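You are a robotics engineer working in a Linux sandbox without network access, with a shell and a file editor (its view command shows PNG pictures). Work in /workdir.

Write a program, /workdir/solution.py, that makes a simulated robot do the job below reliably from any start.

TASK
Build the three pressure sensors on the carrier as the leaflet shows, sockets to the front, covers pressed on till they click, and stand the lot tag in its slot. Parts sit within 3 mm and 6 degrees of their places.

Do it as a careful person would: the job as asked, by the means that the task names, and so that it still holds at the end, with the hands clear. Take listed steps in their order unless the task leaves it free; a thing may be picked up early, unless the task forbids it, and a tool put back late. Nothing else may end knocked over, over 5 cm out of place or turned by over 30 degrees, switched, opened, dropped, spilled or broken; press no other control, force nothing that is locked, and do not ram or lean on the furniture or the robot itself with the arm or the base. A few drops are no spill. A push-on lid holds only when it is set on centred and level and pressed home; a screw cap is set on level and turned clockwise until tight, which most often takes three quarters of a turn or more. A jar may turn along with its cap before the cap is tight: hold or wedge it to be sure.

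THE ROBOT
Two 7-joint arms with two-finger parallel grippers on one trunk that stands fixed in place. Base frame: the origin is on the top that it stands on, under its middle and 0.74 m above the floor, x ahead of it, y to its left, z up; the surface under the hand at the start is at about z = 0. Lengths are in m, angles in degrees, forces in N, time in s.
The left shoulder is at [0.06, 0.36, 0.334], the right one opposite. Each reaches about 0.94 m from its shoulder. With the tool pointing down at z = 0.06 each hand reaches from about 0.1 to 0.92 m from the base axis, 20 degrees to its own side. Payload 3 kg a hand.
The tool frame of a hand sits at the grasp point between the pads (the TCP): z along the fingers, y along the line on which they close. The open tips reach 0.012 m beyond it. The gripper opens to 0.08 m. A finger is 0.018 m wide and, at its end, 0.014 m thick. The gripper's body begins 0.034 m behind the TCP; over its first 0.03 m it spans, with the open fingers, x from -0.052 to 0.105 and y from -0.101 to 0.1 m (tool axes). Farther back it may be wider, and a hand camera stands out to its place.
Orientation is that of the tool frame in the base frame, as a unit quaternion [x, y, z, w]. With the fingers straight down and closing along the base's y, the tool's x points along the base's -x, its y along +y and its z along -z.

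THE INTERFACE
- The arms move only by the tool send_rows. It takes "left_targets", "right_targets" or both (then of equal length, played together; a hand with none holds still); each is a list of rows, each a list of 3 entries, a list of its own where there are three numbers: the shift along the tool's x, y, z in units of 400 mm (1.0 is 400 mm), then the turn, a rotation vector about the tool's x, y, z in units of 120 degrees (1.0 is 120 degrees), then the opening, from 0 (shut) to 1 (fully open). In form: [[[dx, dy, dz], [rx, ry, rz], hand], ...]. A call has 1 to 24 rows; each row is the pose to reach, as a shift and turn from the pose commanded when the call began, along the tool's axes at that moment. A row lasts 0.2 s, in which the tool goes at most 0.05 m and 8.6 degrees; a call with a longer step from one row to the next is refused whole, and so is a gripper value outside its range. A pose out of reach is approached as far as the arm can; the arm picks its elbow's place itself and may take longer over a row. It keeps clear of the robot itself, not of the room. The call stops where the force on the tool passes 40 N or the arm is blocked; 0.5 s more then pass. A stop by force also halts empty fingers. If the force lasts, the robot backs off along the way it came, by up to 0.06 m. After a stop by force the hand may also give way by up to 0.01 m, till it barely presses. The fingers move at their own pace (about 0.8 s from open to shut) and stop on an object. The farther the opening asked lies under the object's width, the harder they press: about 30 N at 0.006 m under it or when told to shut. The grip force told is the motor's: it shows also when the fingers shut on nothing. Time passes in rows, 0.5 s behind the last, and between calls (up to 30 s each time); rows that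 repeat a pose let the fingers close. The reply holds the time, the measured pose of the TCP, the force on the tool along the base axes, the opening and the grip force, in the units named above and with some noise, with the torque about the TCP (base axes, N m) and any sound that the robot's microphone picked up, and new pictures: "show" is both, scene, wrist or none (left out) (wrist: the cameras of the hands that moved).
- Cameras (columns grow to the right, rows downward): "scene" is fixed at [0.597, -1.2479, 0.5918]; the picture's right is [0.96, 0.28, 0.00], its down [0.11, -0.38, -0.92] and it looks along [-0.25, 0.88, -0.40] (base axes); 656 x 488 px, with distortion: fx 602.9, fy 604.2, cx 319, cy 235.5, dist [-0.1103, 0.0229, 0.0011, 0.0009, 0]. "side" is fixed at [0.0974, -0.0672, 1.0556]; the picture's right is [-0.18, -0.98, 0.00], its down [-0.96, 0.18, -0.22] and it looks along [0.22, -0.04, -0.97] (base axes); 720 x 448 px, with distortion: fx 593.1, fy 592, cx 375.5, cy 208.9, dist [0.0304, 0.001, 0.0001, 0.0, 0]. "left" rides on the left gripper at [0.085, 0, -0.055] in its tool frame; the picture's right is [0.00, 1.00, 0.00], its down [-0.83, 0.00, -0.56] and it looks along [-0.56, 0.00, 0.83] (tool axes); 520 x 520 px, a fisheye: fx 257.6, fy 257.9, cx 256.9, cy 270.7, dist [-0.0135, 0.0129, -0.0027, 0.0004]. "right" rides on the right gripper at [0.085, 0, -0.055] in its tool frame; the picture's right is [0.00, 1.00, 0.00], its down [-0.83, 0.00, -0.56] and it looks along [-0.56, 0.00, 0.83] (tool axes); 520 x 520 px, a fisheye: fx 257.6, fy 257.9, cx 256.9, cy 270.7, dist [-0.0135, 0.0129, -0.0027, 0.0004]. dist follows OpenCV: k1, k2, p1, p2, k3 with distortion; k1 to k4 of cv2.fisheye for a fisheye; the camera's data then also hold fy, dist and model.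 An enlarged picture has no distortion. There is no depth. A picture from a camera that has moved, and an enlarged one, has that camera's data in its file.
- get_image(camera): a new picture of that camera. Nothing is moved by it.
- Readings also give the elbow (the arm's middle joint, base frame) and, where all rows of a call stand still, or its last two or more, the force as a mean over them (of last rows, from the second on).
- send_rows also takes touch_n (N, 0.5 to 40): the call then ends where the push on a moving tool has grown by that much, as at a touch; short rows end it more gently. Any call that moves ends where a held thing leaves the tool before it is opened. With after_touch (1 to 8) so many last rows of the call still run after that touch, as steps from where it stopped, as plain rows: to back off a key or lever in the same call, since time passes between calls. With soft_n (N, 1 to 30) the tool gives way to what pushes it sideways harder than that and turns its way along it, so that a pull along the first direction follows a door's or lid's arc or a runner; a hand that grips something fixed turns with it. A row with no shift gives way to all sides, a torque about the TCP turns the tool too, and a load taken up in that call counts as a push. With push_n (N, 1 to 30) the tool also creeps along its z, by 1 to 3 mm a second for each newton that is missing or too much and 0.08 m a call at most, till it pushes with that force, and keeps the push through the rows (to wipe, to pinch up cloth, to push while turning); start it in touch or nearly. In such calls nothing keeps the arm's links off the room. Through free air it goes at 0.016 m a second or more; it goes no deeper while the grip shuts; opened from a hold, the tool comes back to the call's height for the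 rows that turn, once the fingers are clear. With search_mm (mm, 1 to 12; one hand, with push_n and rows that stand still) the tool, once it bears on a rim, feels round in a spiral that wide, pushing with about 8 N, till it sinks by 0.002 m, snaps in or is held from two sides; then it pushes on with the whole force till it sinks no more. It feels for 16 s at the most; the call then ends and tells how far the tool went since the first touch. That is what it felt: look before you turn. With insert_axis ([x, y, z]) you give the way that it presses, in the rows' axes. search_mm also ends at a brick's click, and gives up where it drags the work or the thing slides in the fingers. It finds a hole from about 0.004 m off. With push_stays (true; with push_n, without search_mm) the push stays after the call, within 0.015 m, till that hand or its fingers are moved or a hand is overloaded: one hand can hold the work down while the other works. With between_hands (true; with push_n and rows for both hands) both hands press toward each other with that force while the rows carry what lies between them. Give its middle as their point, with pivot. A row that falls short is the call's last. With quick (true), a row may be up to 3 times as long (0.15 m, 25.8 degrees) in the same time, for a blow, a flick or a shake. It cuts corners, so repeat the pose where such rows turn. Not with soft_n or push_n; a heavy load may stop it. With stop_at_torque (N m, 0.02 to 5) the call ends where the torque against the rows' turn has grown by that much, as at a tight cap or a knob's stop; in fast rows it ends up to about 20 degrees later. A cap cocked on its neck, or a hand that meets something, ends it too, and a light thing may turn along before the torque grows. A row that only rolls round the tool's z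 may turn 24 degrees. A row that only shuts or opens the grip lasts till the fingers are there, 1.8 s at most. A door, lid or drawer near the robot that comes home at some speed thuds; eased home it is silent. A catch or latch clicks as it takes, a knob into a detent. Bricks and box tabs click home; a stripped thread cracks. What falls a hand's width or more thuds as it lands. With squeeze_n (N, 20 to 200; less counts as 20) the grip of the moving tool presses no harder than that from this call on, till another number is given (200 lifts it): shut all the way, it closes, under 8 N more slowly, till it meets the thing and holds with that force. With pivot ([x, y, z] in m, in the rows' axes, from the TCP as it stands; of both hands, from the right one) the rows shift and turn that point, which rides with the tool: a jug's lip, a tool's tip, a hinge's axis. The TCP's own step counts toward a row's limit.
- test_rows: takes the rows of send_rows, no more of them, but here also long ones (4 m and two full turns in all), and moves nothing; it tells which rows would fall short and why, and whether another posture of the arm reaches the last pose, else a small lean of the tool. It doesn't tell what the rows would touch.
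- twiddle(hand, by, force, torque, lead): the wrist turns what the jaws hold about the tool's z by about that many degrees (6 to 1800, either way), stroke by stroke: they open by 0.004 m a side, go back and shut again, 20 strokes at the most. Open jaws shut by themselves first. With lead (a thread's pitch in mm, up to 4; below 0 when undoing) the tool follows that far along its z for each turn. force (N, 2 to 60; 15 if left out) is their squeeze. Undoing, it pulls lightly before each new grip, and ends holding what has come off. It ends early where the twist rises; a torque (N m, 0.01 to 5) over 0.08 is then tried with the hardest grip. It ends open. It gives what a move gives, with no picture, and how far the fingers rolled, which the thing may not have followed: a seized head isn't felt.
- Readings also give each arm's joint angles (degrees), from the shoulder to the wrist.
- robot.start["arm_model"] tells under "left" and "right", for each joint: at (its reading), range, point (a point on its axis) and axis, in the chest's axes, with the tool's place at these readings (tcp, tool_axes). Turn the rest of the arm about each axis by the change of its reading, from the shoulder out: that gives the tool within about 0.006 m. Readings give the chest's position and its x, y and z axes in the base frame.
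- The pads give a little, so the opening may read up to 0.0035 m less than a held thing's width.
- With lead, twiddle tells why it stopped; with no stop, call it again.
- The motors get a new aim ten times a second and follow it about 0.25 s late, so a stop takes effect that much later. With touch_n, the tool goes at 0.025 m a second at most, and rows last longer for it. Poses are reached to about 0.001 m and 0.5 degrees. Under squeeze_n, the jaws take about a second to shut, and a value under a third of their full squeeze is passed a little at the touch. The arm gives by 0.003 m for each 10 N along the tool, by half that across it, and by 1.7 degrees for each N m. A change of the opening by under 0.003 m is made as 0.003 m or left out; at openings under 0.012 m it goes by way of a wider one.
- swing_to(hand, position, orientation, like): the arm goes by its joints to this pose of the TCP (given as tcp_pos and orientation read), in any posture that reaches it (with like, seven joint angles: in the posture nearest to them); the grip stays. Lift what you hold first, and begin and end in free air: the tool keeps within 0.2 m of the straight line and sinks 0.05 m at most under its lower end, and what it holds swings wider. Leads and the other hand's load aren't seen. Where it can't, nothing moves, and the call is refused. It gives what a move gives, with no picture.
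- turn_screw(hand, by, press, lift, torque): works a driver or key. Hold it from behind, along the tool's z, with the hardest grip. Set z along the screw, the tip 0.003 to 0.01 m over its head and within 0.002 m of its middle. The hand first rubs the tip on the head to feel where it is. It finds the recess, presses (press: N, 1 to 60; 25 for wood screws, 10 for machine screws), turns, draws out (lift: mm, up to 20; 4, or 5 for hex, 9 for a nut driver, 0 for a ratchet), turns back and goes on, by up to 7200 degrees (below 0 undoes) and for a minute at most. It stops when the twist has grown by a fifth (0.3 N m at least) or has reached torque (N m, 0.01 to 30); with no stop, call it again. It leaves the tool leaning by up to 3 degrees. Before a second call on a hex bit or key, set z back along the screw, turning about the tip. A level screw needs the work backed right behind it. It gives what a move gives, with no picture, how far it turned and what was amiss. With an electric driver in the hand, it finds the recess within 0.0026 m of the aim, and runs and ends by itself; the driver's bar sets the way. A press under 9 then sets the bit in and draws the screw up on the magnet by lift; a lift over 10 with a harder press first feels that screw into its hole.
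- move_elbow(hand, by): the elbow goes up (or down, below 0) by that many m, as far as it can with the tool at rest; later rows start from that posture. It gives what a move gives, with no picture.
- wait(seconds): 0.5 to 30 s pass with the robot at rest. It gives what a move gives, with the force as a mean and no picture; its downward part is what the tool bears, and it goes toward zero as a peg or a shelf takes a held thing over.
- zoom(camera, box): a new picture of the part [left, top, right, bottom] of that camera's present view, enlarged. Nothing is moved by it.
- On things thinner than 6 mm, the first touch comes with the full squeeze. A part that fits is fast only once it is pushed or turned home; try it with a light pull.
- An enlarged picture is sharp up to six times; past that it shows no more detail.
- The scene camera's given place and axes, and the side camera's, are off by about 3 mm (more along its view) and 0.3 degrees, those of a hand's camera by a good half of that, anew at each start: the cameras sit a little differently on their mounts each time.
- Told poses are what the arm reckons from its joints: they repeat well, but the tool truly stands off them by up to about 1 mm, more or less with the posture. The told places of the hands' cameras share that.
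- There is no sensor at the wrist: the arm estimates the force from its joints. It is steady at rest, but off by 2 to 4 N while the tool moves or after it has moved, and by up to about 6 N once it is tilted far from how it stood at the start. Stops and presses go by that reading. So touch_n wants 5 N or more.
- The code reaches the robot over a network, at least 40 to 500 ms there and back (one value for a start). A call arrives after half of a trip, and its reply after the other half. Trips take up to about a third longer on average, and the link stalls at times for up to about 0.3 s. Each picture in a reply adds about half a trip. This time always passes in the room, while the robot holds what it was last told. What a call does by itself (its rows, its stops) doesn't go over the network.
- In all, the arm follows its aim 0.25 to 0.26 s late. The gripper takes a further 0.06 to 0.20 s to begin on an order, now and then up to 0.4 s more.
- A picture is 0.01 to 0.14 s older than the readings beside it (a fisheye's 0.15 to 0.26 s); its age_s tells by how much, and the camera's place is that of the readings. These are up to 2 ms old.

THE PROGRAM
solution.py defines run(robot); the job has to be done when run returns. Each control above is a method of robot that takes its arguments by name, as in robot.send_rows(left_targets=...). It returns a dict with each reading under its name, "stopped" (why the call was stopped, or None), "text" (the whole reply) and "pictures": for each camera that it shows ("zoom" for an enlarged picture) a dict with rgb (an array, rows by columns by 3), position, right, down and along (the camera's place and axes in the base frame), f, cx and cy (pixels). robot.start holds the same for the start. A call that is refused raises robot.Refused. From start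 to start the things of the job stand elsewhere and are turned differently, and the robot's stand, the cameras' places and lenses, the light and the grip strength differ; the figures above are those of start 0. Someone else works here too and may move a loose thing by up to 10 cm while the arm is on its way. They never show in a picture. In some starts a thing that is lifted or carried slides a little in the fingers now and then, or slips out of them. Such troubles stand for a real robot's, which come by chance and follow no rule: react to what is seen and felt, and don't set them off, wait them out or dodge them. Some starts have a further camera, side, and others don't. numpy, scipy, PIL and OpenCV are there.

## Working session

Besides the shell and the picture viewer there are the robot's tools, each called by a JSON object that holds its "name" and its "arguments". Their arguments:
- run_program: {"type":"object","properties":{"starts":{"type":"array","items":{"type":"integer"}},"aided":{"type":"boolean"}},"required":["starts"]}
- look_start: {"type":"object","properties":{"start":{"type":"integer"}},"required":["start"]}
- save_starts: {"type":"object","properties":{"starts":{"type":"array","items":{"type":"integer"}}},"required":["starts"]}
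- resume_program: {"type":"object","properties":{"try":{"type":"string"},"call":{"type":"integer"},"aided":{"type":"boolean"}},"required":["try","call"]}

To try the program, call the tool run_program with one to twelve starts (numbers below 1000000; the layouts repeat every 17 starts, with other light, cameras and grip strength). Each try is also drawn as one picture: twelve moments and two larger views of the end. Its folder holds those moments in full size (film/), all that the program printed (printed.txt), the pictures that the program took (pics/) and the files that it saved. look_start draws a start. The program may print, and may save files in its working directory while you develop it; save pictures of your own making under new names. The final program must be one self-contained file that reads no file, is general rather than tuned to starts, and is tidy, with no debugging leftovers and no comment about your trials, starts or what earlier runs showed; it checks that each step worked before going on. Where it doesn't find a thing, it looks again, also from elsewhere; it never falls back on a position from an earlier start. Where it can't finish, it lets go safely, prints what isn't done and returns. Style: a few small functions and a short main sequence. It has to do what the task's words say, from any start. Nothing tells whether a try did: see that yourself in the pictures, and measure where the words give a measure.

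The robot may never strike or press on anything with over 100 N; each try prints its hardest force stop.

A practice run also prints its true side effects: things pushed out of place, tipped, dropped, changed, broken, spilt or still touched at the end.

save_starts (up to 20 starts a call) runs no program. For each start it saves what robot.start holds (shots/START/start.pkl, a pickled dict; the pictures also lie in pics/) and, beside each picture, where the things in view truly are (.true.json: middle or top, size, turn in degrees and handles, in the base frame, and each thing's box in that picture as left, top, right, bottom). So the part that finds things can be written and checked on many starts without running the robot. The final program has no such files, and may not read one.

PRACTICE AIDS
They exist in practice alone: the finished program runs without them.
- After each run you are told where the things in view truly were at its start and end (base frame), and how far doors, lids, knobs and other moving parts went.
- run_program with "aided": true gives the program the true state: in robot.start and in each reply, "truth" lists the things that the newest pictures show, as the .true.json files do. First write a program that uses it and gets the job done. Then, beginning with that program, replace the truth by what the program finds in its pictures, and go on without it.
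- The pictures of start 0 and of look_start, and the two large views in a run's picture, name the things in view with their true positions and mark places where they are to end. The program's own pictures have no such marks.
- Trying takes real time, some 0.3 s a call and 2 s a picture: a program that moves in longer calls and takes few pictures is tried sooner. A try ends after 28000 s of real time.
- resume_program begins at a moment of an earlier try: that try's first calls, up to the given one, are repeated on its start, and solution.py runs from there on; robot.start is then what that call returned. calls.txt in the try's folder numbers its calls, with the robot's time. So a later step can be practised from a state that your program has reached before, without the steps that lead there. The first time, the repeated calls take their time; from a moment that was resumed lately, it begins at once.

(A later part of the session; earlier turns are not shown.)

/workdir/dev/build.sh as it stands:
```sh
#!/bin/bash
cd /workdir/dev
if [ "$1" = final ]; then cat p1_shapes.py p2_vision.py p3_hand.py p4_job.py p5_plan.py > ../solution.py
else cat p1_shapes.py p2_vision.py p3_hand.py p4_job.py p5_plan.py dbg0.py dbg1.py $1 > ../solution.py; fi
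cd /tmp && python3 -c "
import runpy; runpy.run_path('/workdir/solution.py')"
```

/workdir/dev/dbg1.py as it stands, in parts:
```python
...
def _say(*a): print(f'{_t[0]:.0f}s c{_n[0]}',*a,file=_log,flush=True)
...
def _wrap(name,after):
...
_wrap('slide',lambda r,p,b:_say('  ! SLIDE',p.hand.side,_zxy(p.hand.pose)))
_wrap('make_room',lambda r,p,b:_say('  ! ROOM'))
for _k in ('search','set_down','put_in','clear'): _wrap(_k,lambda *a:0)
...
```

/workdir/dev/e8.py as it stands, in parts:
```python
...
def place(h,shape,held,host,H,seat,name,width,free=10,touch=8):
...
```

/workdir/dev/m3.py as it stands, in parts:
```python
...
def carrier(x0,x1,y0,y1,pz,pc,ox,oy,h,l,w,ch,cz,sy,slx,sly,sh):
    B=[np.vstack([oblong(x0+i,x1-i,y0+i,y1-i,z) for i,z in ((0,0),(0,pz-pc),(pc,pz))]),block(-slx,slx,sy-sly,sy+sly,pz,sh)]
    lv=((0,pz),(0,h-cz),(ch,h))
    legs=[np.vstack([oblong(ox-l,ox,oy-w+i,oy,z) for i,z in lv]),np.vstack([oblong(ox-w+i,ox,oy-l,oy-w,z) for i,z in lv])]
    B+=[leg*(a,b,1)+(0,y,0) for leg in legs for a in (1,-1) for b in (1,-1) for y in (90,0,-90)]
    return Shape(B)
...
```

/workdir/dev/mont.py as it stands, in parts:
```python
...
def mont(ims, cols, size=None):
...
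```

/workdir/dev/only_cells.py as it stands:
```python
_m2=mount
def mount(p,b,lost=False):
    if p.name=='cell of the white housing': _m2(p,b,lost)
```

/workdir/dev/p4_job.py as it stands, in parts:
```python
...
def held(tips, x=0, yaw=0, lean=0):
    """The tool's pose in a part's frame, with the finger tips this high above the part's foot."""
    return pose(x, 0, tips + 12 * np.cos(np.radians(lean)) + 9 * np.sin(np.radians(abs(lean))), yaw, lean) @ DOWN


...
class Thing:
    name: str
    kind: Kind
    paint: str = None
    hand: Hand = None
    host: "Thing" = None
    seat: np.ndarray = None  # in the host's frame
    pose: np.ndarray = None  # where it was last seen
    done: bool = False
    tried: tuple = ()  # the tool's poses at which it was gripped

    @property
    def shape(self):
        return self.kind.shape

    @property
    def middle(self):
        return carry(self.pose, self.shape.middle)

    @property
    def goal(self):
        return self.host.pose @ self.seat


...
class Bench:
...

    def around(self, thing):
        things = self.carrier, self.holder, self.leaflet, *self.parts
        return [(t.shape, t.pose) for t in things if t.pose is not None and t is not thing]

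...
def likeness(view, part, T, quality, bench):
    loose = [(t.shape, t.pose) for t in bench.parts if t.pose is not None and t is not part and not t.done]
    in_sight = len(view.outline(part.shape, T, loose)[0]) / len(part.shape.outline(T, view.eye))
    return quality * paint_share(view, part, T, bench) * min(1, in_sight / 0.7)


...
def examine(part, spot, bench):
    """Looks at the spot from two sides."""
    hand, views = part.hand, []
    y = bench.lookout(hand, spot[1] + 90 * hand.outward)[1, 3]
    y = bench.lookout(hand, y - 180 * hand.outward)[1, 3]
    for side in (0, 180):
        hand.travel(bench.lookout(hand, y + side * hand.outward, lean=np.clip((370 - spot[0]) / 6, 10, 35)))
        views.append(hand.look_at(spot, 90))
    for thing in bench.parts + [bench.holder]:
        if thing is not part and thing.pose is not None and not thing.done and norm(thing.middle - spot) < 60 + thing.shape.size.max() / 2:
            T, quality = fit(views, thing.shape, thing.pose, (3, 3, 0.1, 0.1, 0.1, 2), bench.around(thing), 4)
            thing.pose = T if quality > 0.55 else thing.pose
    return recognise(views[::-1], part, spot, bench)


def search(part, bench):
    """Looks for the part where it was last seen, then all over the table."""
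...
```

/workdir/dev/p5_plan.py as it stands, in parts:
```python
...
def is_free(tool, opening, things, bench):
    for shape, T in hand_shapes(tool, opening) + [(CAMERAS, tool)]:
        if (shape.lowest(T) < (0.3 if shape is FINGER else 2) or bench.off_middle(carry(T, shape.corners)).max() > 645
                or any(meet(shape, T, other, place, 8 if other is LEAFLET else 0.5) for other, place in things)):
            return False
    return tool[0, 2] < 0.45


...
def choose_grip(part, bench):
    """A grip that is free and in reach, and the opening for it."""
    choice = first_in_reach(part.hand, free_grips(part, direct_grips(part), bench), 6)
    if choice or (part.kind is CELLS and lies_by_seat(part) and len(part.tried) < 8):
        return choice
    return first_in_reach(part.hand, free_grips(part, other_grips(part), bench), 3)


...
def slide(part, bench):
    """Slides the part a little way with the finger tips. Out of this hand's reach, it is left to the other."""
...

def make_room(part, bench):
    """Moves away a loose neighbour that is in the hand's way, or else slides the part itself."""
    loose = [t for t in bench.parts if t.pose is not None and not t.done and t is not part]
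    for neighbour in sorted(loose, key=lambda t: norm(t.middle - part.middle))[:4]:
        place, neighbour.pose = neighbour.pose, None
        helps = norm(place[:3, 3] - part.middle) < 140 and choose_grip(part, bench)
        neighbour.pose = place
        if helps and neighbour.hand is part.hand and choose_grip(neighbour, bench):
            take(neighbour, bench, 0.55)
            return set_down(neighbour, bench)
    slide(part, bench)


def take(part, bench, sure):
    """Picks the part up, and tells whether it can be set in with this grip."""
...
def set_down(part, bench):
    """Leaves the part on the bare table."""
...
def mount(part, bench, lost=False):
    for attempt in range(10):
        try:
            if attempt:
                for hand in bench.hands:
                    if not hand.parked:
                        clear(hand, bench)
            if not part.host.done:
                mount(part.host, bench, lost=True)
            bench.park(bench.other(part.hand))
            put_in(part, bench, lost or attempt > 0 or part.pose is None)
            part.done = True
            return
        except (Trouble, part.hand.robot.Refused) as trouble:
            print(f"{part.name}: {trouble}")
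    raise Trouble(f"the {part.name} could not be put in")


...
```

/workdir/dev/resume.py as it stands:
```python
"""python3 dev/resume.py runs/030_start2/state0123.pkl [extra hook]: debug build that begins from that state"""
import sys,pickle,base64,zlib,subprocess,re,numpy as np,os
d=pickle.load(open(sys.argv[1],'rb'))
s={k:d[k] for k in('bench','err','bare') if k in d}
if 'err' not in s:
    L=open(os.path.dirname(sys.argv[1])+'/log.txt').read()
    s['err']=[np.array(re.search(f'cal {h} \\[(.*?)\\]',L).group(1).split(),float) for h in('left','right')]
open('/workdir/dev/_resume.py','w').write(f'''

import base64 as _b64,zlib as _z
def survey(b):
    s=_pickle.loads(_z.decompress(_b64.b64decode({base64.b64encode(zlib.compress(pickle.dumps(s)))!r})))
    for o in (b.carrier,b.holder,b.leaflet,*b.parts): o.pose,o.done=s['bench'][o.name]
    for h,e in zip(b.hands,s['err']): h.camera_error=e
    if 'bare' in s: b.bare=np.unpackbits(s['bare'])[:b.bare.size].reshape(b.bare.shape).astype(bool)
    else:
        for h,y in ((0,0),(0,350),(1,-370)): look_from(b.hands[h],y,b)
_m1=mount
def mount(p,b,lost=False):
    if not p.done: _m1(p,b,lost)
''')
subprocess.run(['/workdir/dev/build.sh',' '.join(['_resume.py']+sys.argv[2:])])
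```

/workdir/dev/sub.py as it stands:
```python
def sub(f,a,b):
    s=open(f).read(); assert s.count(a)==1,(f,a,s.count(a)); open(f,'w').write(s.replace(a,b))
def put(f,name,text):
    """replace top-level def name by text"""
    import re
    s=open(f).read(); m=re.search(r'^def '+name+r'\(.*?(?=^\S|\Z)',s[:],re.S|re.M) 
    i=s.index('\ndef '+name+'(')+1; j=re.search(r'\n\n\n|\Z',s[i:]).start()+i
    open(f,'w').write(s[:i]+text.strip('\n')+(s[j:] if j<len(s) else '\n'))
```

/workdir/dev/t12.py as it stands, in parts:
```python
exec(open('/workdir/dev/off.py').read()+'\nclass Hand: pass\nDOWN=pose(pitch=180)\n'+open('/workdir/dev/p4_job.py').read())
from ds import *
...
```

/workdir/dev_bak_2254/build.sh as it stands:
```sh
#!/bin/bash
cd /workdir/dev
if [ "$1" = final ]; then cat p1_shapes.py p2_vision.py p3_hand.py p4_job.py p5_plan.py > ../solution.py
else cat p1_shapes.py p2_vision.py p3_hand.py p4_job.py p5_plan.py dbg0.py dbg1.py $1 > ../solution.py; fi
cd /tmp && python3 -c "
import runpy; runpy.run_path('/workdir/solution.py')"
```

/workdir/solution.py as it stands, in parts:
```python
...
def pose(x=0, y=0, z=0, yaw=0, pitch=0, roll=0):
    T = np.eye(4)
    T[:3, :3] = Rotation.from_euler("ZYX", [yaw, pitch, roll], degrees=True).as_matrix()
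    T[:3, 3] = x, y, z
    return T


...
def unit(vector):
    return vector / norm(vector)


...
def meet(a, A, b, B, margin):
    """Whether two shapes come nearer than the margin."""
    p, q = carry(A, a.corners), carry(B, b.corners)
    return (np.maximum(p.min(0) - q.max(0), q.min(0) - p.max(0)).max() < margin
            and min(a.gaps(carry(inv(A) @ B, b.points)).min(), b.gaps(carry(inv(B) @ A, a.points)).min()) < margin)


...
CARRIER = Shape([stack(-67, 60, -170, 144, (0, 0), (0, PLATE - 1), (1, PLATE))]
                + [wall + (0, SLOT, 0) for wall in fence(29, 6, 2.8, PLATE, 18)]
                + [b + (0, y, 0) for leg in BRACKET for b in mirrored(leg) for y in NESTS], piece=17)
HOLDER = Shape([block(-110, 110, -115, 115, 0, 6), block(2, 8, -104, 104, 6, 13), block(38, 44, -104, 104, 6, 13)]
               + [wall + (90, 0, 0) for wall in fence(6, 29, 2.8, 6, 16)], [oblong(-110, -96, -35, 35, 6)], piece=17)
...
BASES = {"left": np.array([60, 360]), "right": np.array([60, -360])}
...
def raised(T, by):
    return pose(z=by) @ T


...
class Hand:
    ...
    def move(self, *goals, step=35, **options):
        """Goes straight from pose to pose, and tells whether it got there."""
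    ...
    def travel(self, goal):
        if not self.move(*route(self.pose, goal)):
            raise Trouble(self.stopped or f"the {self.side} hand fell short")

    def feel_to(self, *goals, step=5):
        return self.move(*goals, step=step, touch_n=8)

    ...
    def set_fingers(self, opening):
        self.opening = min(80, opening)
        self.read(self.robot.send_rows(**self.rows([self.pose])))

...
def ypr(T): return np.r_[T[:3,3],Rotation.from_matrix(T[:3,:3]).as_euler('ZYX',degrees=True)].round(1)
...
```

{"name": "resume_program", "arguments": {"try": "030_start2", "call": 120, "aided": true}}

```text
start 2: the program ran to its end; ended at 480 s after 425 calls; force stops 0; side effects: none; picture: runs/035_start2/film.png
truly, at the start (base frame, m): lot tag middle [0.341, -0.326, 0.027], turned -89.0 degrees; white sensor housing middle [0.211, 0.295, 0.014], turned -100.0 degrees; pressure cell middle [0.192, -0.258, 0.01], turned -89.0 degrees; red sensor board middle [0.275, -0.401, 0.02], turned -89.0 degrees; black sensor housing middle [0.212, 0.382, 0.014], turned -115.0 degrees; pressure cell middle [0.193, -0.328, 0.01], turned -89.0 degrees; green sensor board middle [0.273, -0.253, 0.02], turned -89.0 degrees; blue sensor housing middle [0.201, 0.206, 0.014], turned -116.0 degrees; pressure cell middle [0.194, -0.398, 0.01], turned -89.0 degrees; yellow sensor board middle [0.274, -0.327, 0.02], turned -89.0 degrees; white sensor cover middle [0.516, 0.383, 0.005], turned -94.0 degrees; black sensor cover middle [0.407, 0.154, 0.005], turned -82.0 degrees; blue sensor cover middle [0.4, 0.257, 0.005], turned -115.0 degrees; leaflet middle [0.588, 0.029, 0.133], turned -88.0 degrees; sensor parts holder middle [0.251,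 -0.327, 0.008], turned -89.0 degrees
truly, at the end (base frame, m): lot tag middle [0.341, -0.326, 0.027], turned -89.0 degrees; white sensor housing middle [0.278, 0.085, 0.022], turned -90.0 degrees; pressure cell middle [0.163, -0.313, 0.01], turned -89.0 degrees; red sensor board middle [0.275, -0.401, 0.02], turned -89.0 degrees; black sensor housing middle [0.278, -0.005, 0.022], turned -90.0 degrees; pressure cell middle [0.193, -0.328, 0.01], turned -89.0 degrees; green sensor board middle [0.273, -0.253, 0.02], turned -89.0 degrees; blue sensor housing middle [0.278, -0.095, 0.022], turned -90.0 degrees; pressure cell middle [0.194, -0.398, 0.01], turned -89.0 degrees; yellow sensor board middle [0.274, -0.327, 0.02], turned -89.0 degrees; white sensor cover middle [0.516, 0.383, 0.005], turned -94.0 degrees; black sensor cover middle [0.407, 0.154, 0.005], turned -82.0 degrees; blue sensor cover middle [0.4, 0.257, 0.005], turned -115.0 degrees; sensor parts holder middle [0.251, -0.327, 0.008], turned -89.0 degrees
cell of the white housing: it is not where it was seen
cell of the white housing: there was no room to grip it
cell of the white housing: there was no room to grip it
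cell of the white housing: there was no room to grip it
the cell of the white housing could not be put in
Not done: cell of the white housing, cell of the black housing, cell of the blue housing, red board, green board, yellow board, white cover, black cover, blue cover, lot tag
```

```bash
cd /workdir; grep -h TOUCH runs/035*/trace.txt | cut -c1-200 | head -2; grep -v "test hand\|test  hand" runs/035*/log.txt | cut -c1-180 | head -24
```

```text
216s c22  grip cell of the white housing right OTHER land 5 tool [ 195 -253   22   51    0   50] w 18 38.23131885315053
223s c25   ! sight it is not where it was seen
223s c25  sight cell of the white housing [ 192.  -257.     6.     0.8   -0.     0. ] 0.0 | est-true [29.  56.   0.3] yaw 1.0 tilt 0
223s c25  took cell of the white housing w 38.8 None
239s c40  recog cell of the white housing [ 160. -312.    9.] [ 162.3 -311.6    5.8 -118.6    0.    -0. ] tilt 0 M 0.74 | est-true [-0.7  1.4  0. ] yaw 1.0 tilt 0
239s c77   ! SLIDE left [370 436 330   0   0  10]
239s c77   ! ROOM
239s c77   ! take there was no room to grip it
239s c77  took cell of the white housing w 55.1 None
288s c94  recog cell of the white housing [ 164. -312.    9.] [ 164.6 -312.1    6.6  126.4   -0.    -0. ] tilt 0 M 0.94 | est-true [1.6 0.9 0.9] yaw 1.0 tilt 0
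288s c367   ! SLIDE right [ 370 -445  330    0    0   10]
288s c367   ! ROOM
288s c367   ! take there was no room to grip it
288s c367  took cell of the white housing w 80.1 None
445s c384  recog cell of the white housing [ 164. -312.    9.] [ 162.4 -311.8    6.5 -145.9    0.    -0. ] tilt 0 M 0.71 | est-true [-0.6  1.2  0.7] yaw 1.0 tilt 0
445s c421   ! SLIDE left [370 435 330   0   0  10]
445s c421   ! ROOM
445s c421   ! take there was no room to grip it
445s c421  took cell of the white housing w 80.1 None
480s c425 cpu 140 wall 359
```

```bash
cd /workdir; python3 - <<'E'
import sys; sys.path.insert(0,'dev')
from sub import *
f='dev/p5_plan.py'
sub(f,'''def make_room(part, bench):
    """Moves away a loose neighbour that is in the hand's way, or else slides the part itself."""
    loose = [t for t in bench.parts if t.pose is not None and not t.done and t is not part]
    for neighbour in sorted(loose, key=lambda t: norm(t.middle - part.middle))[:4]:
        place, neighbour.pose = neighbour.pose, None
        helps = norm(place[:3, 3] - part.middle) < 140 and choose_grip(part, bench)
        neighbour.pose = place
        if helps and neighbour.hand is part.hand and choose_grip(neighbour, bench):
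            take(neighbour, bench, 0.55)
            return set_down(neighbour, bench)
    slide(part, bench)
''','''def pull_holder(part, bench):
    """Draws the holder out by its pocket, once only, if the part lies on it too near the arm's foot."""
    holder, hand = bench.holder, bench.holder.hand
    riders = [t for t in bench.loose if meet(t.shape, t.pose, HOLDER, holder.pose, 3)]
    away, tool = part.middle[:2] - BASES[hand.side], holder.pose @ held(8.5, 90, lean=10)
    shift = pose(*35 * unit(away))
    if (holder.tried or part not in riders or hand is not part.hand or norm(away) > 160
            or meet(HOLDER, shift @ holder.pose, CARRIER, bench.carrier.pose, 3) or not is_free(tool, 76, bench.around(part), bench)):
        return False
    holder.tried, hand.opening = (tool,), 76
    hand.travel(raised(tool, 70))
    if hand.feel_to(tool):
        hand.set_fingers(0)
    if abs(hand.width - 58) < 4:
        before = hand.pose
        hand.move(shift @ before, step=4, touch_n=20)
        for thing in riders + [holder]:
            thing.pose = pose(*hand.pose[:2, 3] - before[:2, 3]) @ thing.pose
    hand.set_fingers(76)
    return True


def move_neighbour(part, bench):
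    """Moves a loose part away, if that one keeps the hand from gripping."""
    neighbours = [t for t in bench.loose if t is not part and t.hand is part.hand and norm(t.middle - part.middle) < 140]
    for neighbour in sorted(neighbours, key=lambda t: norm(t.middle - part.middle))[:4]:
        place, neighbour.pose = neighbour.pose, None
        helps = choose_grip(part, bench)
        neighbour.pose = place
        if helps and choose_grip(neighbour, bench):
            take(neighbour, bench, 0.55)
            set_down(neighbour, bench)
            return True
    return False
''')
sub(f,"""            make_room(part, bench)
""","""            if not (pull_holder(part, bench) or move_neighbour(part, bench)):
                slide(part, bench)
""")
f='dev/p4_job.py'
sub(f,'''    def around(self, thing):''','''    @property
    def loose(self):
        return [part for part in self.parts if part.pose is not None and not part.done]

    def around(self, thing):''')
sub(f,"loose = [(t.shape, t.pose) for t in bench.parts if t.pose is not None and t is not part and not t.done]","loose = [(t.shape, t.pose) for t in bench.loose if t is not part]")
sub(f,"""    for thing in bench.parts + [bench.holder]:
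        if thing is not part and thing.pose is not None and not thing.done and norm(thing.middle - spot) < 60 + thing.shape.size.max() / 2:""","""    for thing in bench.loose + [bench.holder]:
        if thing is not part and norm(thing.middle - spot) < 60 + thing.shape.size.max() / 2:""")
sub('dev/dbg1.py',"_wrap('make_room',lambda r,p,b:_say('  ! ROOM'))","_wrap('pull_holder',lambda r,p,b:r and _say('  ! PULLED',ypr(b.holder.pose)))\n_wrap('move_neighbour',lambda r,p,b:r and _say('  ! NEIGHBOUR'))")
E
python3 dev/resume.py runs/030_start2/rec0129.pkl only_cells.py; sed -i 's/for attempt in range(10)/for attempt in range(5)/' solution.py
```

```text
(no output)
```

{"name": "resume_program", "arguments": {"try": "030_start2", "call": 120, "aided": true}}

```text
start 2: the program ran to its end; ended at 357 s after 108 calls; force stops 0; side effects: none; picture: runs/036_start2/film.png
truly, at the start (base frame, m): lot tag middle [0.341, -0.326, 0.027], turned -89.0 degrees; white sensor housing middle [0.211, 0.295, 0.014], turned -100.0 degrees; pressure cell middle [0.192, -0.258, 0.01], turned -89.0 degrees; red sensor board middle [0.275, -0.401, 0.02], turned -89.0 degrees; black sensor housing middle [0.212, 0.382, 0.014], turned -115.0 degrees; pressure cell middle [0.193, -0.328, 0.01], turned -89.0 degrees; green sensor board middle [0.273, -0.253, 0.02], turned -89.0 degrees; blue sensor housing middle [0.201, 0.206, 0.014], turned -116.0 degrees; pressure cell middle [0.194, -0.398, 0.01], turned -89.0 degrees; yellow sensor board middle [0.274, -0.327, 0.02], turned -89.0 degrees; white sensor cover middle [0.516, 0.383, 0.005], turned -94.0 degrees; black sensor cover middle [0.407, 0.154, 0.005], turned -82.0 degrees; blue sensor cover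 middle [0.4, 0.257, 0.005], turned -115.0 degrees; leaflet middle [0.588, 0.029, 0.133], turned -88.0 degrees; sensor parts holder middle [0.251, -0.327, 0.008], turned -89.0 degrees
truly, at the end (base frame, m): lot tag middle [0.373, -0.311, 0.027], turned -89.0 degrees; white sensor housing middle [0.278, 0.085, 0.022], turned -90.0 degrees; pressure cell middle [0.286, 0.084, 0.016], turned -123.0 degrees; red sensor board middle [0.307, -0.386, 0.02], turned -89.0 degrees; black sensor housing middle [0.278, -0.005, 0.022], turned -90.0 degrees; pressure cell middle [0.225, -0.313, 0.01], turned -89.0 degrees; green sensor board middle [0.304, -0.238, 0.02], turned -89.0 degrees; blue sensor housing middle [0.278, -0.095, 0.022], turned -90.0 degrees; pressure cell middle [0.226, -0.383, 0.01], turned -89.0 degrees; yellow sensor board middle [0.306, -0.312, 0.02], turned -89.0 degrees; white sensor cover middle [0.516, 0.383, 0.005], turned -94.0 degrees; black sensor cover middle [0.407, 0.154, 0.005], turned -82.0 degrees; blue sensor cover middle [0.4, 0.257, 0.005], turned -115.0 degrees; sensor parts holder middle [0.283, -0.312, 0.008], turned -89.0 degrees
cell of the white housing: it is not where it was seen
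cell of the white housing: there was no room to grip it
```

```bash
cd /workdir; grep -h TOUCH runs/036*/trace.txt | cut -c1-200 | head -2; grep -v "test hand\|test  hand" runs/036*/log.txt | cut -c1-180 | head -30
```

```text
   TOUCH stopped in row 12 (right hand): the force on the tool changed by as much as was asked; the commanded pose now lies on the row's line, as far along as the tool got
   TOUCH stopped in row 8 (right hand): the force on the tool changed by as much as was asked; the commanded pose now lies on the row's line, as far along as the tool got
216s c22  grip cell of the white housing right OTHER land 5 tool [ 195 -253   22   51    0   50] w 18 38.23131885315053
222s c25   ! sight it is not where it was seen
222s c25  sight cell of the white housing [ 192.  -257.     6.     0.8   -0.     0. ] 0.0 | est-true [29.  56.   0.3] yaw 1.0 tilt 0
222s c25  took cell of the white housing w 38.8 None
239s c40  recog cell of the white housing [ 160. -312.    9.] [ 162.1 -311.5    5.2  179.3   -0.    -0. ] tilt 0 M 0.75 | est-true [-0.9  1.5 -0.5] yaw 1.0 tilt 0
263s c47   ! PULLED [ 282.7 -311.3   -0.2    0.7   -0.1    0. ]
263s c47   ! take there was no room to grip it
263s c47  took cell of the white housing w 76.0 None
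278s c62  recog cell of the white housing [ 196. -296.    9.] [ 194.1 -297.1    5.5  -46.1    0.     0. ] tilt 0 M 0.7 | est-true [ 0.1  0.9 -0.2] yaw 1.0 tilt 0
278s c63  grip cell of the white housing right OTHER land 5 tool [ 199 -296   21   14    0   50] w 18 38.23131885315053
292s c66  sight cell of the white housing [ 193.8 -298.1    5.6  -46.1    0.     0. ] 0.78 | est-true [-0.2 -0.1 -0.2] yaw 1.0 tilt 0
292s c67  grip cell of the white housing right OTHER land 5 tool [ 197 -296   21   34    0   50] w 18 25.231318853150533
295s c70  sight cell of the white housing [ 193.8 -298.3    5.6  -46.1    0.     0. ] 0.79 | est-true [-0.2 -0.3 -0.1] yaw 1.0 tilt 0
302s c74  took cell of the white housing w 16.7 [  9.5   0.  -13.3 -83.4  -7.5  49.6]
313s c80  lower  -0.5 [-0.  -0.2 -0.5  0.1  0.1 -0.1] tool [ 444 -300   15    0    0   50] tilt 0 F [1.1 0.8 0.9] True
315s c83  grip cell of the white housing right direct tool [ 440 -300   16   90    0    0] w 18 38
322s c86  sight cell of the white housing [ 440.3 -298.9    0.1  -80.     0.3   -0.1] 0.74 | est-true [0.3 1.1 0.3] yaw -33.0 tilt 0
329s c90  took cell of the white housing w 16.5 [ -0.2   0.  -15.9 -89.8   0.2  -0.2]
334s c94  load [  0.1   0.2 -15.5 -89.8   0.2  -0.5] 0.81 w 16.5 | est-true [-0.6  1.8  0.7] yaw -33.0 tilt 0
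334s c94  host [284.5  87.    8.1  -0.1  -0.1  -0.1] 0.73
345s c98     send_rows STOP stopped in row 3 (right hand): it sank and bears again, or is held from two sides; the commanded pose is now the measured one
345s c98  lower  0.5 [ 1.5 -1.1  0.5 -0.1  0.2  0. ] tool [286  86  28  90   0   0] tilt 0 F [ 0.5  1.2 -0.5] True
348s c103  host [285.2  86.1   8.2  -0.   -0.1  -0.1] 0.72
348s c103  SEATED cell of the white housing [ 0.1  0.1 -0.   0.   0.5 -1.4] 0.66 | est-true [-0.6  2.4 -0.1] yaw -33.0 tilt 0
357s c108 cpu 25 wall 119
```

```bash
cd /workdir; dev/build.sh drop.py
```

```text
(no output)
```

{"name": "run_program", "arguments": {"starts": [7,8,10,11], "aided": true}}

```text
start 7: the program ran to its end; ended at 1551 s after 998 calls; force stops 0; side effects: none; picture: runs/037_start7/film.png
truly, at the start (base frame, m): lot tag middle [0.388, -0.307, 0.027], turned -112.0 degrees; white sensor housing middle [0.19, 0.405, 0.014], turned -102.0 degrees; pressure cell middle [0.276, -0.188, 0.01], turned -112.0 degrees; red sensor board middle [0.299, -0.351, 0.02], turned -112.0 degrees; black sensor housing middle [0.184, 0.53, 0.014], turned -81.0 degrees; pressure cell middle [0.251, -0.253, 0.01], turned -112.0 degrees; green sensor board middle [0.353, -0.214, 0.02], turned -112.0 degrees; blue sensor housing middle [0.276, 0.301, 0.014], turned -71.0 degrees; pressure cell middle [0.225, -0.318, 0.01], turned -112.0 degrees; yellow sensor board middle [0.326, -0.282, 0.02], turned -112.0 degrees; white sensor cover middle [0.322, 0.527, 0.005], turned -67.0 degrees; black sensor cover middle [0.38, 0.311, 0.005], turned -91.0 degrees; blue sensor cover middle [0.32, 0.434, 0.005], turned -96.0 degrees; leaflet middle [0.583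, 0.201, 0.133], turned -94.0 degrees; sensor parts holder middle [0.305, -0.274, 0.008], turned -112.0 degrees
truly, at the end (base frame, m): lot tag middle [0.285, -0.054, 0.029], turned 0.0 degrees; white sensor housing middle [0.278, 0.185, 0.022], turned -90.0 degrees; pressure cell middle [0.286, 0.186, 0.016], turned -60.0 degrees; red sensor board middle [0.285, 0.185, 0.028], turned -90.0 degrees; black sensor housing middle [0.278, 0.095, 0.022], turned -90.0 degrees; pressure cell middle [0.285, 0.095, 0.016], turned -156.0 degrees; green sensor board middle [0.285, 0.096, 0.028], turned -90.0 degrees; blue sensor housing middle [0.278, 0.005, 0.022], turned -90.0 degrees; pressure cell middle [0.285, 0.005, 0.016], turned -116.0 degrees; yellow sensor board middle [0.284, 0.005, 0.028], turned -90.0 degrees; white sensor cover middle [0.285, 0.185, 0.034], turned -90.0 degrees; black sensor cover middle [0.285, 0.095, 0.034], turned -90.0 degrees; blue sensor cover middle [0.285, 0.005, 0.034], turned -90.0 degrees; sensor parts holder middle [0.304, -0.275, 0.008], turned -112.0 degrees; leaflet middle [0.583, 0.201, 0.133], turned -94.0 degrees
black housing: it is not between the fingers
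black housing: it is not where it was seen
white housing: it is not between the fingers
cell of the white housing: it is not between the fingers
cell of the black housing: it is not between the fingers
cell of the blue housing: it is not between the fingers
yellow board: it is not between the fingers
black cover: it is not between the fingers
blue cover: it is not between the fingers
lot tag: it is not between the fingers
lot tag: it is not where it was seen

start 8: the program ran to its end; ended at 800 s after 539 calls; force stops 0; side effects: none; picture: runs/037_start8/film.png
truly, at the start (base frame, m): lot tag middle [0.427, -0.314, 0.027], turned -81.0 degrees; white sensor housing middle [0.261, 0.297, 0.014], turned -102.0 degrees; pressure cell middle [0.27, -0.268, 0.01], turned -81.0 degrees; red sensor board middle [0.372, -0.397, 0.02], turned -81.0 degrees; black sensor housing middle [0.206, 0.402, 0.014], turned -117.0 degrees; pressure cell middle [0.281, -0.337, 0.01], turned -81.0 degrees; green sensor board middle [0.349, -0.251, 0.02], turned -81.0 degrees; blue sensor housing middle [0.284, 0.192, 0.014], turned -94.0 degrees; pressure cell middle [0.292, -0.406, 0.01], turned -81.0 degrees; yellow sensor board middle [0.361, -0.324, 0.02], turned -81.0 degrees; white sensor cover middle [0.334, 0.435, 0.005], turned -71.0 degrees; black sensor cover middle [0.394, 0.205, 0.005], turned -78.0 degrees; blue sensor cover middle [0.431, 0.289, 0.005], turned -80.0 degrees; leaflet middle [0.605, 0.092, 0.133], turned -96.0 degrees; sensor parts holder middle [0.338, -0.328, 0.008], turned -81.0 degrees
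truly, at the end (base frame, m): lot tag middle [0.285, -0.154, 0.029], turned 0.0 degrees; white sensor housing middle [0.278, 0.085, 0.022], turned -90.0 degrees; pressure cell middle [0.285, 0.084, 0.016], turned -116.0 degrees; red sensor board middle [0.285, 0.085, 0.028], turned -90.0 degrees; black sensor housing middle [0.278, -0.005, 0.022], turned -90.0 degrees; pressure cell middle [0.285, -0.096, 0.016], turned -61.0 degrees; green sensor board middle [0.285, -0.004, 0.028], turned -90.0 degrees; blue sensor housing middle [0.278, -0.095, 0.022], turned -90.0 degrees; pressure cell middle [0.285, -0.004, 0.016], turned -76.0 degrees; yellow sensor board middle [0.284, -0.095, 0.028], turned -90.0 degrees; white sensor cover middle [0.285, 0.085, 0.034], turned -90.0 degrees; black sensor cover middle [0.285, -0.005, 0.034], turned -90.0 degrees; blue sensor cover middle [0.285, -0.095, 0.034], turned -90.0 degrees; sensor parts holder middle [0.337, -0.328, 0.008], turned -81.0 degrees
blue housing: it is not between the fingers
cell of the blue housing: it is not between the fingers
green board: it is not between the fingers
yellow board: it is not between the fingers
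white cover: it is not between the fingers
lot tag: it is not between the fingers

start 10: the program ran to its end; ended at 1323 s after 859 calls; force stops 0; side effects: none; picture: runs/037_start10/film.png
truly, at the start (base frame, m): lot tag middle [0.372, -0.257, 0.027], turned -94.0 degrees; white sensor housing middle [0.199, 0.419, 0.014], turned -99.0 degrees; pressure cell middle [0.228, -0.177, 0.01], turned -94.0 degrees; red sensor board middle [0.3, -0.326, 0.02], turned -94.0 degrees; black sensor housing middle [0.184, 0.531, 0.014], turned -92.0 degrees; pressure cell middle [0.224, -0.247, 0.01], turned -94.0 degrees; green sensor board middle [0.309, -0.179, 0.02], turned -94.0 degrees; blue sensor housing middle [0.292, 0.329, 0.014], turned -122.0 degrees; pressure cell middle [0.219, -0.317, 0.01], turned -94.0 degrees; yellow sensor board middle [0.305, -0.252, 0.02], turned -94.0 degrees; white sensor cover middle [0.305, 0.531, 0.005], turned -93.0 degrees; black sensor cover middle [0.428, 0.299, 0.005], turned -113.0 degrees; blue sensor cover middle [0.437, 0.403, 0.005], turned -83.0 degrees; leaflet middle [0.617, 0.125, 0.133], turned -89.0 degrees; sensor parts holder middle [0.282, -0.251, 0.008], turned -94.0 degrees
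truly, at the end (base frame, m): lot tag middle [0.285, -0.054, 0.029], turned 0.0 degrees; white sensor housing middle [0.278, 0.185, 0.022], turned -91.0 degrees; pressure cell middle [0.285, 0.186, 0.016], turned -122.0 degrees; red sensor board middle [0.286, 0.186, 0.028], turned -91.0 degrees; black sensor housing middle [0.278, 0.095, 0.022], turned -90.0 degrees; pressure cell middle [0.285, 0.094, 0.016], turned -136.0 degrees; green sensor board middle [0.285, 0.095, 0.028], turned -90.0 degrees; blue sensor housing middle [0.278, 0.005, 0.022], turned -90.0 degrees; pressure cell middle [0.285, 0.005, 0.016], turned -126.0 degrees; yellow sensor board middle [0.284, 0.005, 0.028], turned -90.0 degrees; white sensor cover middle [0.285, 0.185, 0.034], turned -91.0 degrees; black sensor cover middle [0.285, 0.095, 0.034], turned -90.0 degrees; blue sensor cover middle [0.285, 0.005, 0.034], turned -90.0 degrees; sensor parts holder middle [0.282, -0.251, 0.008], turned -94.0 degrees
blue housing: it is not between the fingers
black housing: it is not between the fingers
black housing: it is not where it was seen
black housing: it is not where it was seen
white housing: it is not between the fingers
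cell of the white housing: it is not between the fingers
cell of the black housing: it is not between the fingers
red board: it is not between the fingers
green board: it is not between the fingers
black cover: it is not between the fingers
blue cover: it is not between the fingers
lot tag: it is not between the fingers

start 11: the program ran to its end; ended at 4410 s after 2918 calls; force stops 0; side effects: none; picture: runs/037_start11/film.png
truly, at the start (base frame, m): lot tag middle [0.386, -0.42, 0.027], turned -70.0 degrees; white sensor housing middle [0.153, 0.227, 0.014], turned -118.0 degrees; pressure cell middle [0.223, -0.403, 0.01], turned -70.0 degrees; red sensor board middle [0.347, -0.512, 0.02], turned -70.0 degrees; black sensor housing middle [0.267, 0.212, 0.014], turned -65.0 degrees; pressure cell middle [0.246, -0.469, 0.01], turned -70.0 degrees; green sensor board middle [0.298, -0.372, 0.02], turned -70.0 degrees; blue sensor housing middle [0.211, 0.104, 0.014], turned -66.0 degrees; pressure cell middle [0.27, -0.535, 0.01], turned -70.0 degrees; yellow sensor board middle [0.323, -0.442, 0.02], turned -70.0 degrees; white sensor cover middle [0.304, 0.35, 0.005], turned -95.0 degrees; black sensor cover middle [0.397, 0.081, 0.005], turned -83.0 degrees; blue sensor cover middle [0.387, 0.177, 0.005], turned -95.0 degrees; leaflet middle [0.622, -0.234, 0.133], turned -86.0 degrees; sensor parts holder middle [0.301, -0.45, 0.008], turned -70.0 degrees
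truly, at the end (base frame, m): lot tag middle [0.299, 0.101, 0.002], turned 90.0 degrees; white sensor housing middle [0.278, -0.015, 0.022], turned -90.0 degrees; pressure cell middle [0.353, -0.249, 0.009], turned -78.0 degrees; black sensor housing middle [0.278, -0.105, 0.022], turned -90.0 degrees; pressure cell middle [0.285, -0.105, 0.016], turned -59.0 degrees; green sensor board middle [0.285, -0.105, 0.028], turned -90.0 degrees; blue sensor housing middle [0.278, -0.195, 0.022], turned -90.0 degrees; yellow sensor board middle [0.285, -0.195, 0.028], turned -90.0 degrees; white sensor cover middle [0.285, -0.015, 0.034], turned -90.0 degrees; black sensor cover middle [0.285, -0.105, 0.034], turned -90.0 degrees; blue sensor cover middle [0.285, -0.195, 0.034], turned -90.0 degrees; sensor parts holder middle [0.301, -0.45, 0.008], turned -71.0 degrees; leaflet middle [0.622, -0.234, 0.133], turned -86.0 degrees
blue housing: it is not between the fingers
black housing: it is not between the fingers
white housing: it is not where it was seen
cell of the white housing: it is not between the fingers
cell of the white housing: it is nowhere to be seen
cell of the white housing: it is nowhere to be seen
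cell of the white housing: it is nowhere to be seen
cell of the white housing: it is nowhere to be seen
cell of the white housing: it is nowhere to be seen
cell of the white housing: it is nowhere to be seen
cell of the white housing: it is nowhere to be seen
cell of the white housing: it is nowhere to be seen
cell of the white housing: it is nowhere to be seen
GAVE UP the cell of the white housing could not be put in
cell of the black housing: it is not between the fingers
cell of the blue housing: it is not between the fingers
cell of the blue housing: it is not where it was seen
cell of the blue housing: it is not where it was seen
red board: it is not between the fingers
green board: it is not between the fingers
yellow board: it is not between the fingers
yellow board: it is not between the fingers
yellow board: it is not between the fingers
yellow board: it is not between the fingers
white cover: the white housing is not where it was
blue cover: it is not between the fingers
lot tag: it is not between the fingers
lot tag: the right hand fell short
lot tag: the right hand fell short
lot tag: the right hand fell short
lot tag: the right hand fell short
lot tag: it is not between the fingers
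lot tag: it is not where it was seen
lot tag: it is nowhere to be seen
lot tag: it is nowhere to be seen
lot tag: it is not where it was seen
GAVE UP the lot tag could not be put in
```

```bash
cd /workdir; python3 dev/rep.py 037 | cut -c1-700
```

```text
== 037_start7 t 1551s elbow max|y| [172 467 621] c126 min z [ 323 -230  479] c971
  . 
  c78 FELL black hous r0/0:1.72 [c97 sight it is not where it was seen] r82/0:0.22 r0/0:1.59 . 
  c152 FELL white hous r180/9:0.02 r180/9:0.01 r33/9:0.03 r9/9:1.45 . 
  c228 FELL cell white r98/148:-0.0 r149/148:0.4 r87/148:0.01 r0/148:0.03 r47/148:0.0 r38/148:0.01 r73/148:0.0 r61/0:0.01 r113/148:0.02 O102 O102 r90/90:0.51 O12 r0/0:0.95 . O4 
  c399 FELL cell black r0/0:0.78 O4 . O5 
  c463 FELL cell blue r23/0:0.04 r0/0:1.19 . O3 . . 
  c571 FELL yellow board r39/39:0.47 r151/39:0.09 r129/39:-0.0 r118/39:-0.0 r137/39:0.05 O3 r0/0:1.11 . . 
  c714 FELL black cover r1/0:0.7 . 
  c771 FELL blue cover . 
  c806 FELL lot tag r14/90:0.0 r90/90:0.56 O90 r87/90:0.42 r0/90:0.01 r113/90:-0.0 r79/90:-0.0 O8 [c909 sight it is not where it was seen] r90/90:0.5 r90/90:0.47 r128/90:0.03 r109/90:0.01 r79/90:-0.0 O9 . 
  cpu 341 wall 1293
== 037_start8 t 800s elbow max|y| [ 216 -437  610] c197 min z [242 201 553] c110
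  
  c56 FELL blue hous r14/14:0.98 . . . O3 . O3 . O4 
  c224 FELL cell blue r0/0:1.04 . . 
  c289 FELL green board r0/0:1.05 . 
  c333 FELL yellow board r139/0:0.01 r0/0:1.21 . 
  c392 FELL white cover . . . 
  c475 FELL lot tag r0/0:0.45 r0/0:0.45 r112/0:0.02 r87/0:0.0 . 
  cpu 112 wall 620
== 037_start10 t 1323s elbow max|y| [229 452 597] c293 min z [357 354 471] c234
  
  c61 FELL blue hous r10/10:1.48 . 
  c114 FELL black hous r90/98:0.0 r82/98:0.48 r128/98:0.01 r65/98:0.0 r132/98:0.03 r84/98:0.13 r0/98:0.02 r180/98:0.06 O4 [c205 sight it is not where it was seen] r180/180:0.84 O98 H5.8 r90/90:0.85 O10 O0 [c272 sight it is not where it was seen] r0/0:1.67 . 
  c318 FELL white hous r0/0:1.51 . O3 
  c369 FELL cell white r0/0:0.84 . O4 
  c414 FELL cell black r6/0:0.56 O4 . O5 . O3 
  c514 FELL red board r0/0:0.74 . 
  c558 FELL green board r12/11:0.59 . O2 . . 
  c674 SLIP r0/0:0.76 . 
  c726 FELL blue cover r80/0:-0.0 r0/0:0.58 . 
  c795 FELL lot tag r13/13:0.22 r45/13:0.01 r90/13:0.06 . 
  cpu 277 wall 1099
== 037_start11 t 4410s elbow max|y| [ 106 -624  520] c1940 min z [ 314 -168  408] c2905
  
  c61 FELL blue hous . 
  c76 FELL black hous r77/9:0.0 r8/9:1.25 . [c123 sight it is not where it was seen] r0/0:1.18 . O5 
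  c172 FELL cell white r141/90:0.06 r139/90:0.12 r90/0:0.0 r105/90:-0.0 r34/0:0.01 r106/90:-0.0 r180/0:0.0 r0/0:0.01 r107/90:-0.0 r98/90:-0.0 r71/0:0.01 r106/90:0.08 r87/90:-0.0 r70/90:-0.0 r131/90:-0.0 [c314 search it is nowhere to be seen] r90/90:0.13 r82/90:0.08 r97/90:-0.0 r33/0:0.01 r67/90:-0.0 r75/0:0.0 r180/0:0.0 r23/0:0.0 r107/90:-0.0 r43/0:0.0 r59/90:-0.0 r180/0:0.0 r84/90:-0.0 r114/90:0.04 r70/90:-0.0 r0/90:0.0 [c463 search it is nowhere to be seen] r148/90:0.04 r90/90:0.09 r67/90:-0.0 r22/0:0.02 r110/90:-0.0 r24/0:0.01 r38/0:0 r22/0:0.0 r108/90:-0.0 r99/90:-0.0 r35/0:0 r73/90:-0.0 r84/90:-0.0 r104/90:0.08 r70/90:-0.0 r97/90:0.0 [c612 search it is nowhere to be seen] r180/90:0.04 r
  c1486 FELL cell black r153/0:-0.0 r31/90:-0.0 r142/90:0.06 r69/90:0.01 r0/0:0.02 r90/90:0.0 r0/0:0.01 r40/90:0.0 r107/90:-0.0 r0/0:0.52 . 
  c1612 FELL cell blue r0/180:0.02 r0/180:0.03 r35/180:0.01 r174/180:0.18 r136/90:0.07 r82/0:0.01 r47/90:-0.0 r0/180:0.01 r31/180:0.0 O99 r129/90:0.27 r180/90:0.11 r128/90:-0.0 r54/90:0.04 r0/90:0.0 r90/90:0.0 r0/90:0.03 r48/90:0.02 O31 [c1780 sight it is not where it was seen] r130/90:0.26 r30/90:-0.0 r139/90:0.08 r57/90:0.01 r0/90:0.01 r0/90:0.02 r0/90:0.02 r30/90:0.01 O31 [c1855 sight it is not where it was seen] r90/90:0.26 r30/90:-0.0 r143/90:0.14 r0/90:0.01 r31/90:0.0 r31/90:0.01 r0/90:0.02 r31/90:0.03 O11 r0/0:0.55 . 
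  c1988 FELL red board r0/0:0.55 . O3 
  c2036 FELL green board r0/0:0.45 . 
  c2080 FELL yellow board r0/0:0.45 r1/0:0.51 O2 O0 [c2127 take it is not between the fingers] r0/0:0.31 r81/0:0.0 r80/0:-0.0 r114/0:0.11 r113/0:0.17 O0 O0 
  c2202 SLIP r1/0:0.37 r77/0:0.01 r111/0:-0.0 r66/0:0.1 r113/0:0.16 O0 [c2257 take it is not between the fingers] r2/0:0.34 r83/0:0.0 r110/0:-0.0 r90/0:0.2 . [c2331 sight_host the white housing is not where it was] . r0/0:0.8 . . 
  c2426 FELL blue cover r117/0:-0.0 r0/0:1.15 . 
  c2491 FELL lot tag [c2494 put_in the right hand fell short] [c2498 put_in the right hand fell short] [c2502 put_in the right hand fell short] [c2506 put_in the right hand fell short] r101/90:0.06 r19/90:0.0 r88/90:0.17 r90/90:0.01 r92/90:0.0 O8 
  c2580 SLIP r89/90:0.31 r74/90:0.08 r101/90:0.04 r0/90:0.01 r87/90:0.0 O9 O0 [c2653 sight it is not where it was seen] r90/90:0.15 r90/90:0.28 r101/90:0.05 r94/90:0.0 O90 r91/90:0.15 r100/90:0.04 r85/90:0.0 r78/90:-0.0 r78/90:0.02 r21/90:-0.0 r93/90:0.02 [c2784 search it is nowhere to be seen] r91/90:0.11 r100/90:0.04 r96/90:0.0 r23/90:0.01 r110/90:0.08 r21/90:-0.0 r73/90:0.09 [c2861 search it is nowhere to be seen] r89/90:0.24 r101/90:0.05 r85/90:0.0 O10 [c2911 sight it is not where it was seen] [c2911 GAVE UP the lot tag could not be put in] 
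  cpu 1458 wall 4077
```

```bash
cd /workdir; L=runs/037_start11/log.txt; grep "recog cell" $L | awk '{split($0,a,"est-true"); print}' | python3 -c "
import sys,re,numpy as np
for l in sys.stdin:
    e=np.array(re.search(r'est-true \[(.*?)\]',l).group(1).split(),float)
    if np.linalg.norm(e)<22 and l.strip().split()[-1]!='0': print(l.strip().replace('recog cell of the ','')[:150])
" | head -24; cat > dev/crop.py <<'E'
import cv2,glob,sys,numpy as np
sys.path.insert(0,'/workdir/dev'); from mont import mont
h=int(sys.argv[1]); cols=int(sys.argv[2]); ims=[]
for pat in sys.argv[3:]:
  for f in sorted(glob.glob(pat)):
    i=cv2.imread(f); g=(i[...,1]>200)&(i[...,0]<90)&(i[...,2]<90); ys,xs=np.nonzero(g); y,x=(int(ys.mean()),int(xs.mean())) if len(ys) else (260,260)
    i=cv2.copyMakeBorder(i,h,h,h,h,0); c=cv2.resize(i[y:y+2*h,x:x+2*h],(260,260),interpolation=cv2.INTER_CUBIC)
    cv2.putText(c,f.split('/')[-1][:-4],(2,12),0,.45,(0,255,255),1); ims.append(c)
cv2.imwrite('/workdir/v/a.png',mont(ims,cols))
E
```

```text
289s c187  white housing [ 356. -252.    9.] [ 354.6 -254.3   11.6   54.2   -7.3 -142. ] tilt 141 M 0.06 | est-true [-2.3 -0.4 -0.7] yaw 3.0 tilt 90
305s c195  white housing [ 380. -261.   12.] [ 355.  -253.    15.    39.8   17.6 -142.7] tilt 139 M 0.12 | est-true [-2.4  0.4  2.8] yaw 3.0 tilt 90
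488s c328  white housing [ 356. -252.    9.] [ 350.9 -250.8    9.   -79.1   77.3  -90. ] tilt 90 M 0.13 | est-true [ 0.1  2.  -0. ] yaw 3.0 tilt 90
504s c336  white housing [ 380. -261.   12.] [ 351.6 -251.9    8.8 -129.1  -79.6  -41. ] tilt 82 M 0.08 | est-true [0.7 0.8 0.4] yaw 3.0 tilt 90
704s c477  white housing [ 356. -252.    9.] [ 351.7 -249.1   11.5  157.4   21.7 -155.7] tilt 148 M 0.04 | est-true [-2.6  0.7 -1.1] yaw 3.0 tilt 90
720s c485  white housing [ 380. -261.   12.] [ 359.7 -251.5    9.    89.8  -31.5  -90. ] tilt 90 M 0.09 | est-true [0.5 0.5 0. ] yaw 3.0 tilt 90
916s c626  white housing [ 356. -252.    9.] [ 351.4 -251.6   11.7   -2.1   -0.  -180. ] tilt 180 M 0.04 | est-true [-3.6  0.4 -1.6] yaw 3.0 tilt 90
931s c634  white housing [ 380. -261.   12.] [ 355.6 -253.5   11.6  159.6  -37.3  172.9] tilt 142 M 0.15 | est-true [-1.6 -0.2 -0.8] yaw 3.0 tilt 90
1145s c783  white housing [ 356. -252.    9.] [ 351.  -252.5    9.   -87.1  -60.   -90. ] tilt 90 M 0.07 | est-true [ 0.3 -0.3  0. ] yaw 3.0 tilt 90
1161s c791  white housing [ 380. -261.   12.] [ 351.7 -252.1    8.9  -84.3  -28.3  -81.7] tilt 83 M 0.06 | est-true [0.8 0.6 0.4] yaw 3.0 tilt 90
1361s c932  white housing [ 356. -252.    9.] [ 351.1 -252.2    9.1   91.4   19.3   90. ] tilt 90 M 0.11 | est-true [ 0.3 -0.1  0.1] yaw 3.0 tilt 90
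1378s c940  white housing [ 380. -261.   12.] [ 351.5 -251.9    8.9 -101.1  -73.3  -68.6] tilt 84 M 0.11 | est-true [0.7 0.8 0.4] yaw 3.0 tilt 90
1567s c1073  white housing [ 356. -252.    9.] [ 355.4 -253.4   11.7  141.   -40.7 -177.4] tilt 139 M 0.09 | est-true [-1.8  0.2 -0.5] yaw 3.0 tilt 90
1584s c1081  white housing [ 380. -261.   12.] [ 355.4 -253.7   11.8  140.9  -42.1 -179.6] tilt 138 M 0.07 | est-true [-1.8  0.1 -0.4] yaw 3.0 tilt 90
1774s c1214  white housing [ 356. -252.    9.] [ 361.3 -251.1   10.1 -116.7  -65.1  109.9] tilt 98 M 0.05 | est-true [2.2 1.5 0.5] yaw 3.0 tilt 90
1790s c1222  white housing [ 380. -261.   12.] [ 355.1 -253.5   11.6 -178.2  -33.3  160.1] tilt 142 M 0.07 | est-true [-2.1 -0.1 -0.8] yaw 3.0 tilt 90
1982s c1355  white housing [ 356. -252.    9.] [ 351.9 -249.4   11.6  159.1   22.6 -151.1] tilt 144 M 0.05 | est-true [-2.5  0.2 -0.8] yaw 3.0 tilt 90
1999s c1363  white housing [ 380. -261.   12.] [ 351.8 -249.    11.4  133.1   27.  -168. ] tilt 151 M 0.06 | est-true [-2.5  1.  -1.3] yaw 3.0 tilt 90
2218s c1517  black housing [ 356. -252.    9.] [ 351.1 -249.3   14.2  -12.   -19.2  146.8] tilt 142 M 0.06 | est-true [-3.2  0.2  1.8] yaw 3.0 tilt 90
2433s c1651  blue housing [ 400. -556.    9.] [ 401.  -558.4    9.1  166.8    5.3  177.7] tilt 174 M 0.18 | est-true [ 0.5 -0.3  0.9] yaw -77.0 tilt 1
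2452s c1659  blue housing [ 356. -252.    9.] [ 355.7 -253.2   11.9   64.7  -11.9 -137.4] tilt 136 M 0.07 | est-true [-1.6  0.6 -0.2] yaw 3.0 tilt 90
2548s c1720  blue housing [ 396. -604.    9.] [ 399.5 -601.9   11.7 -166.1  -50.2  168.6] tilt 129 M 0.27 | est-true [0.2 0.2 0. ] yaw -8.0 tilt 90
2566s c1728  blue housing [ 356. -252.    9.] [ 353.7 -250.6    8.5 -179.9    0.  -180. ] tilt 180 M 0.11 | est-true [-1.3  1.4 -4.7] yaw 3.0 tilt 90
2676s c1795  blue housing [ 396. -604.    9.] [ 399.6 -602.    11.8  119.1  -32.3 -138.9] tilt 130 M 0.26 | est-true [0.4 0.1 0.1] yaw -8.0 tilt 90
```

```bash
cd /workdir; rm -f v/a.png; R=runs/037_start11; python3 dev/crop.py 50 6 "$R/d0187_rec*" "$R/d0328_rec*" "$R/d1651_rec*" "$R/d1720_rec*" "$R/d1780_sight*" "runs/037_start7/d025[01]_rec*" "runs/037_start7/d0243_rec*"; grep "recog cell" runs/037_start7/log.txt | cut -c1-150| head -3
```

```text
400s c243  recog cell of the white housing [ 395. -119.   12.] [ 357.7 -154.8   20.6   -6.9  -14.2   97.7] tilt 98 M -0.0 | est-true [ 0.3 18.   6. ] 
412s c251  recog cell of the white housing [ 356. -180.    9.] [ 359.  -176.4   17.1 -163.4  -29.1 -170.4] tilt 149 M 0.4 | est-true [ 0.2 -0.7 -0.5] 
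427s c259  recog cell of the white housing [252.  72.   9.] [219.4  91.8  18.5 100.8  41.8  85.7] tilt 87 M 0.01 | est-true [-133.5  269.8    4.8] yaw
```

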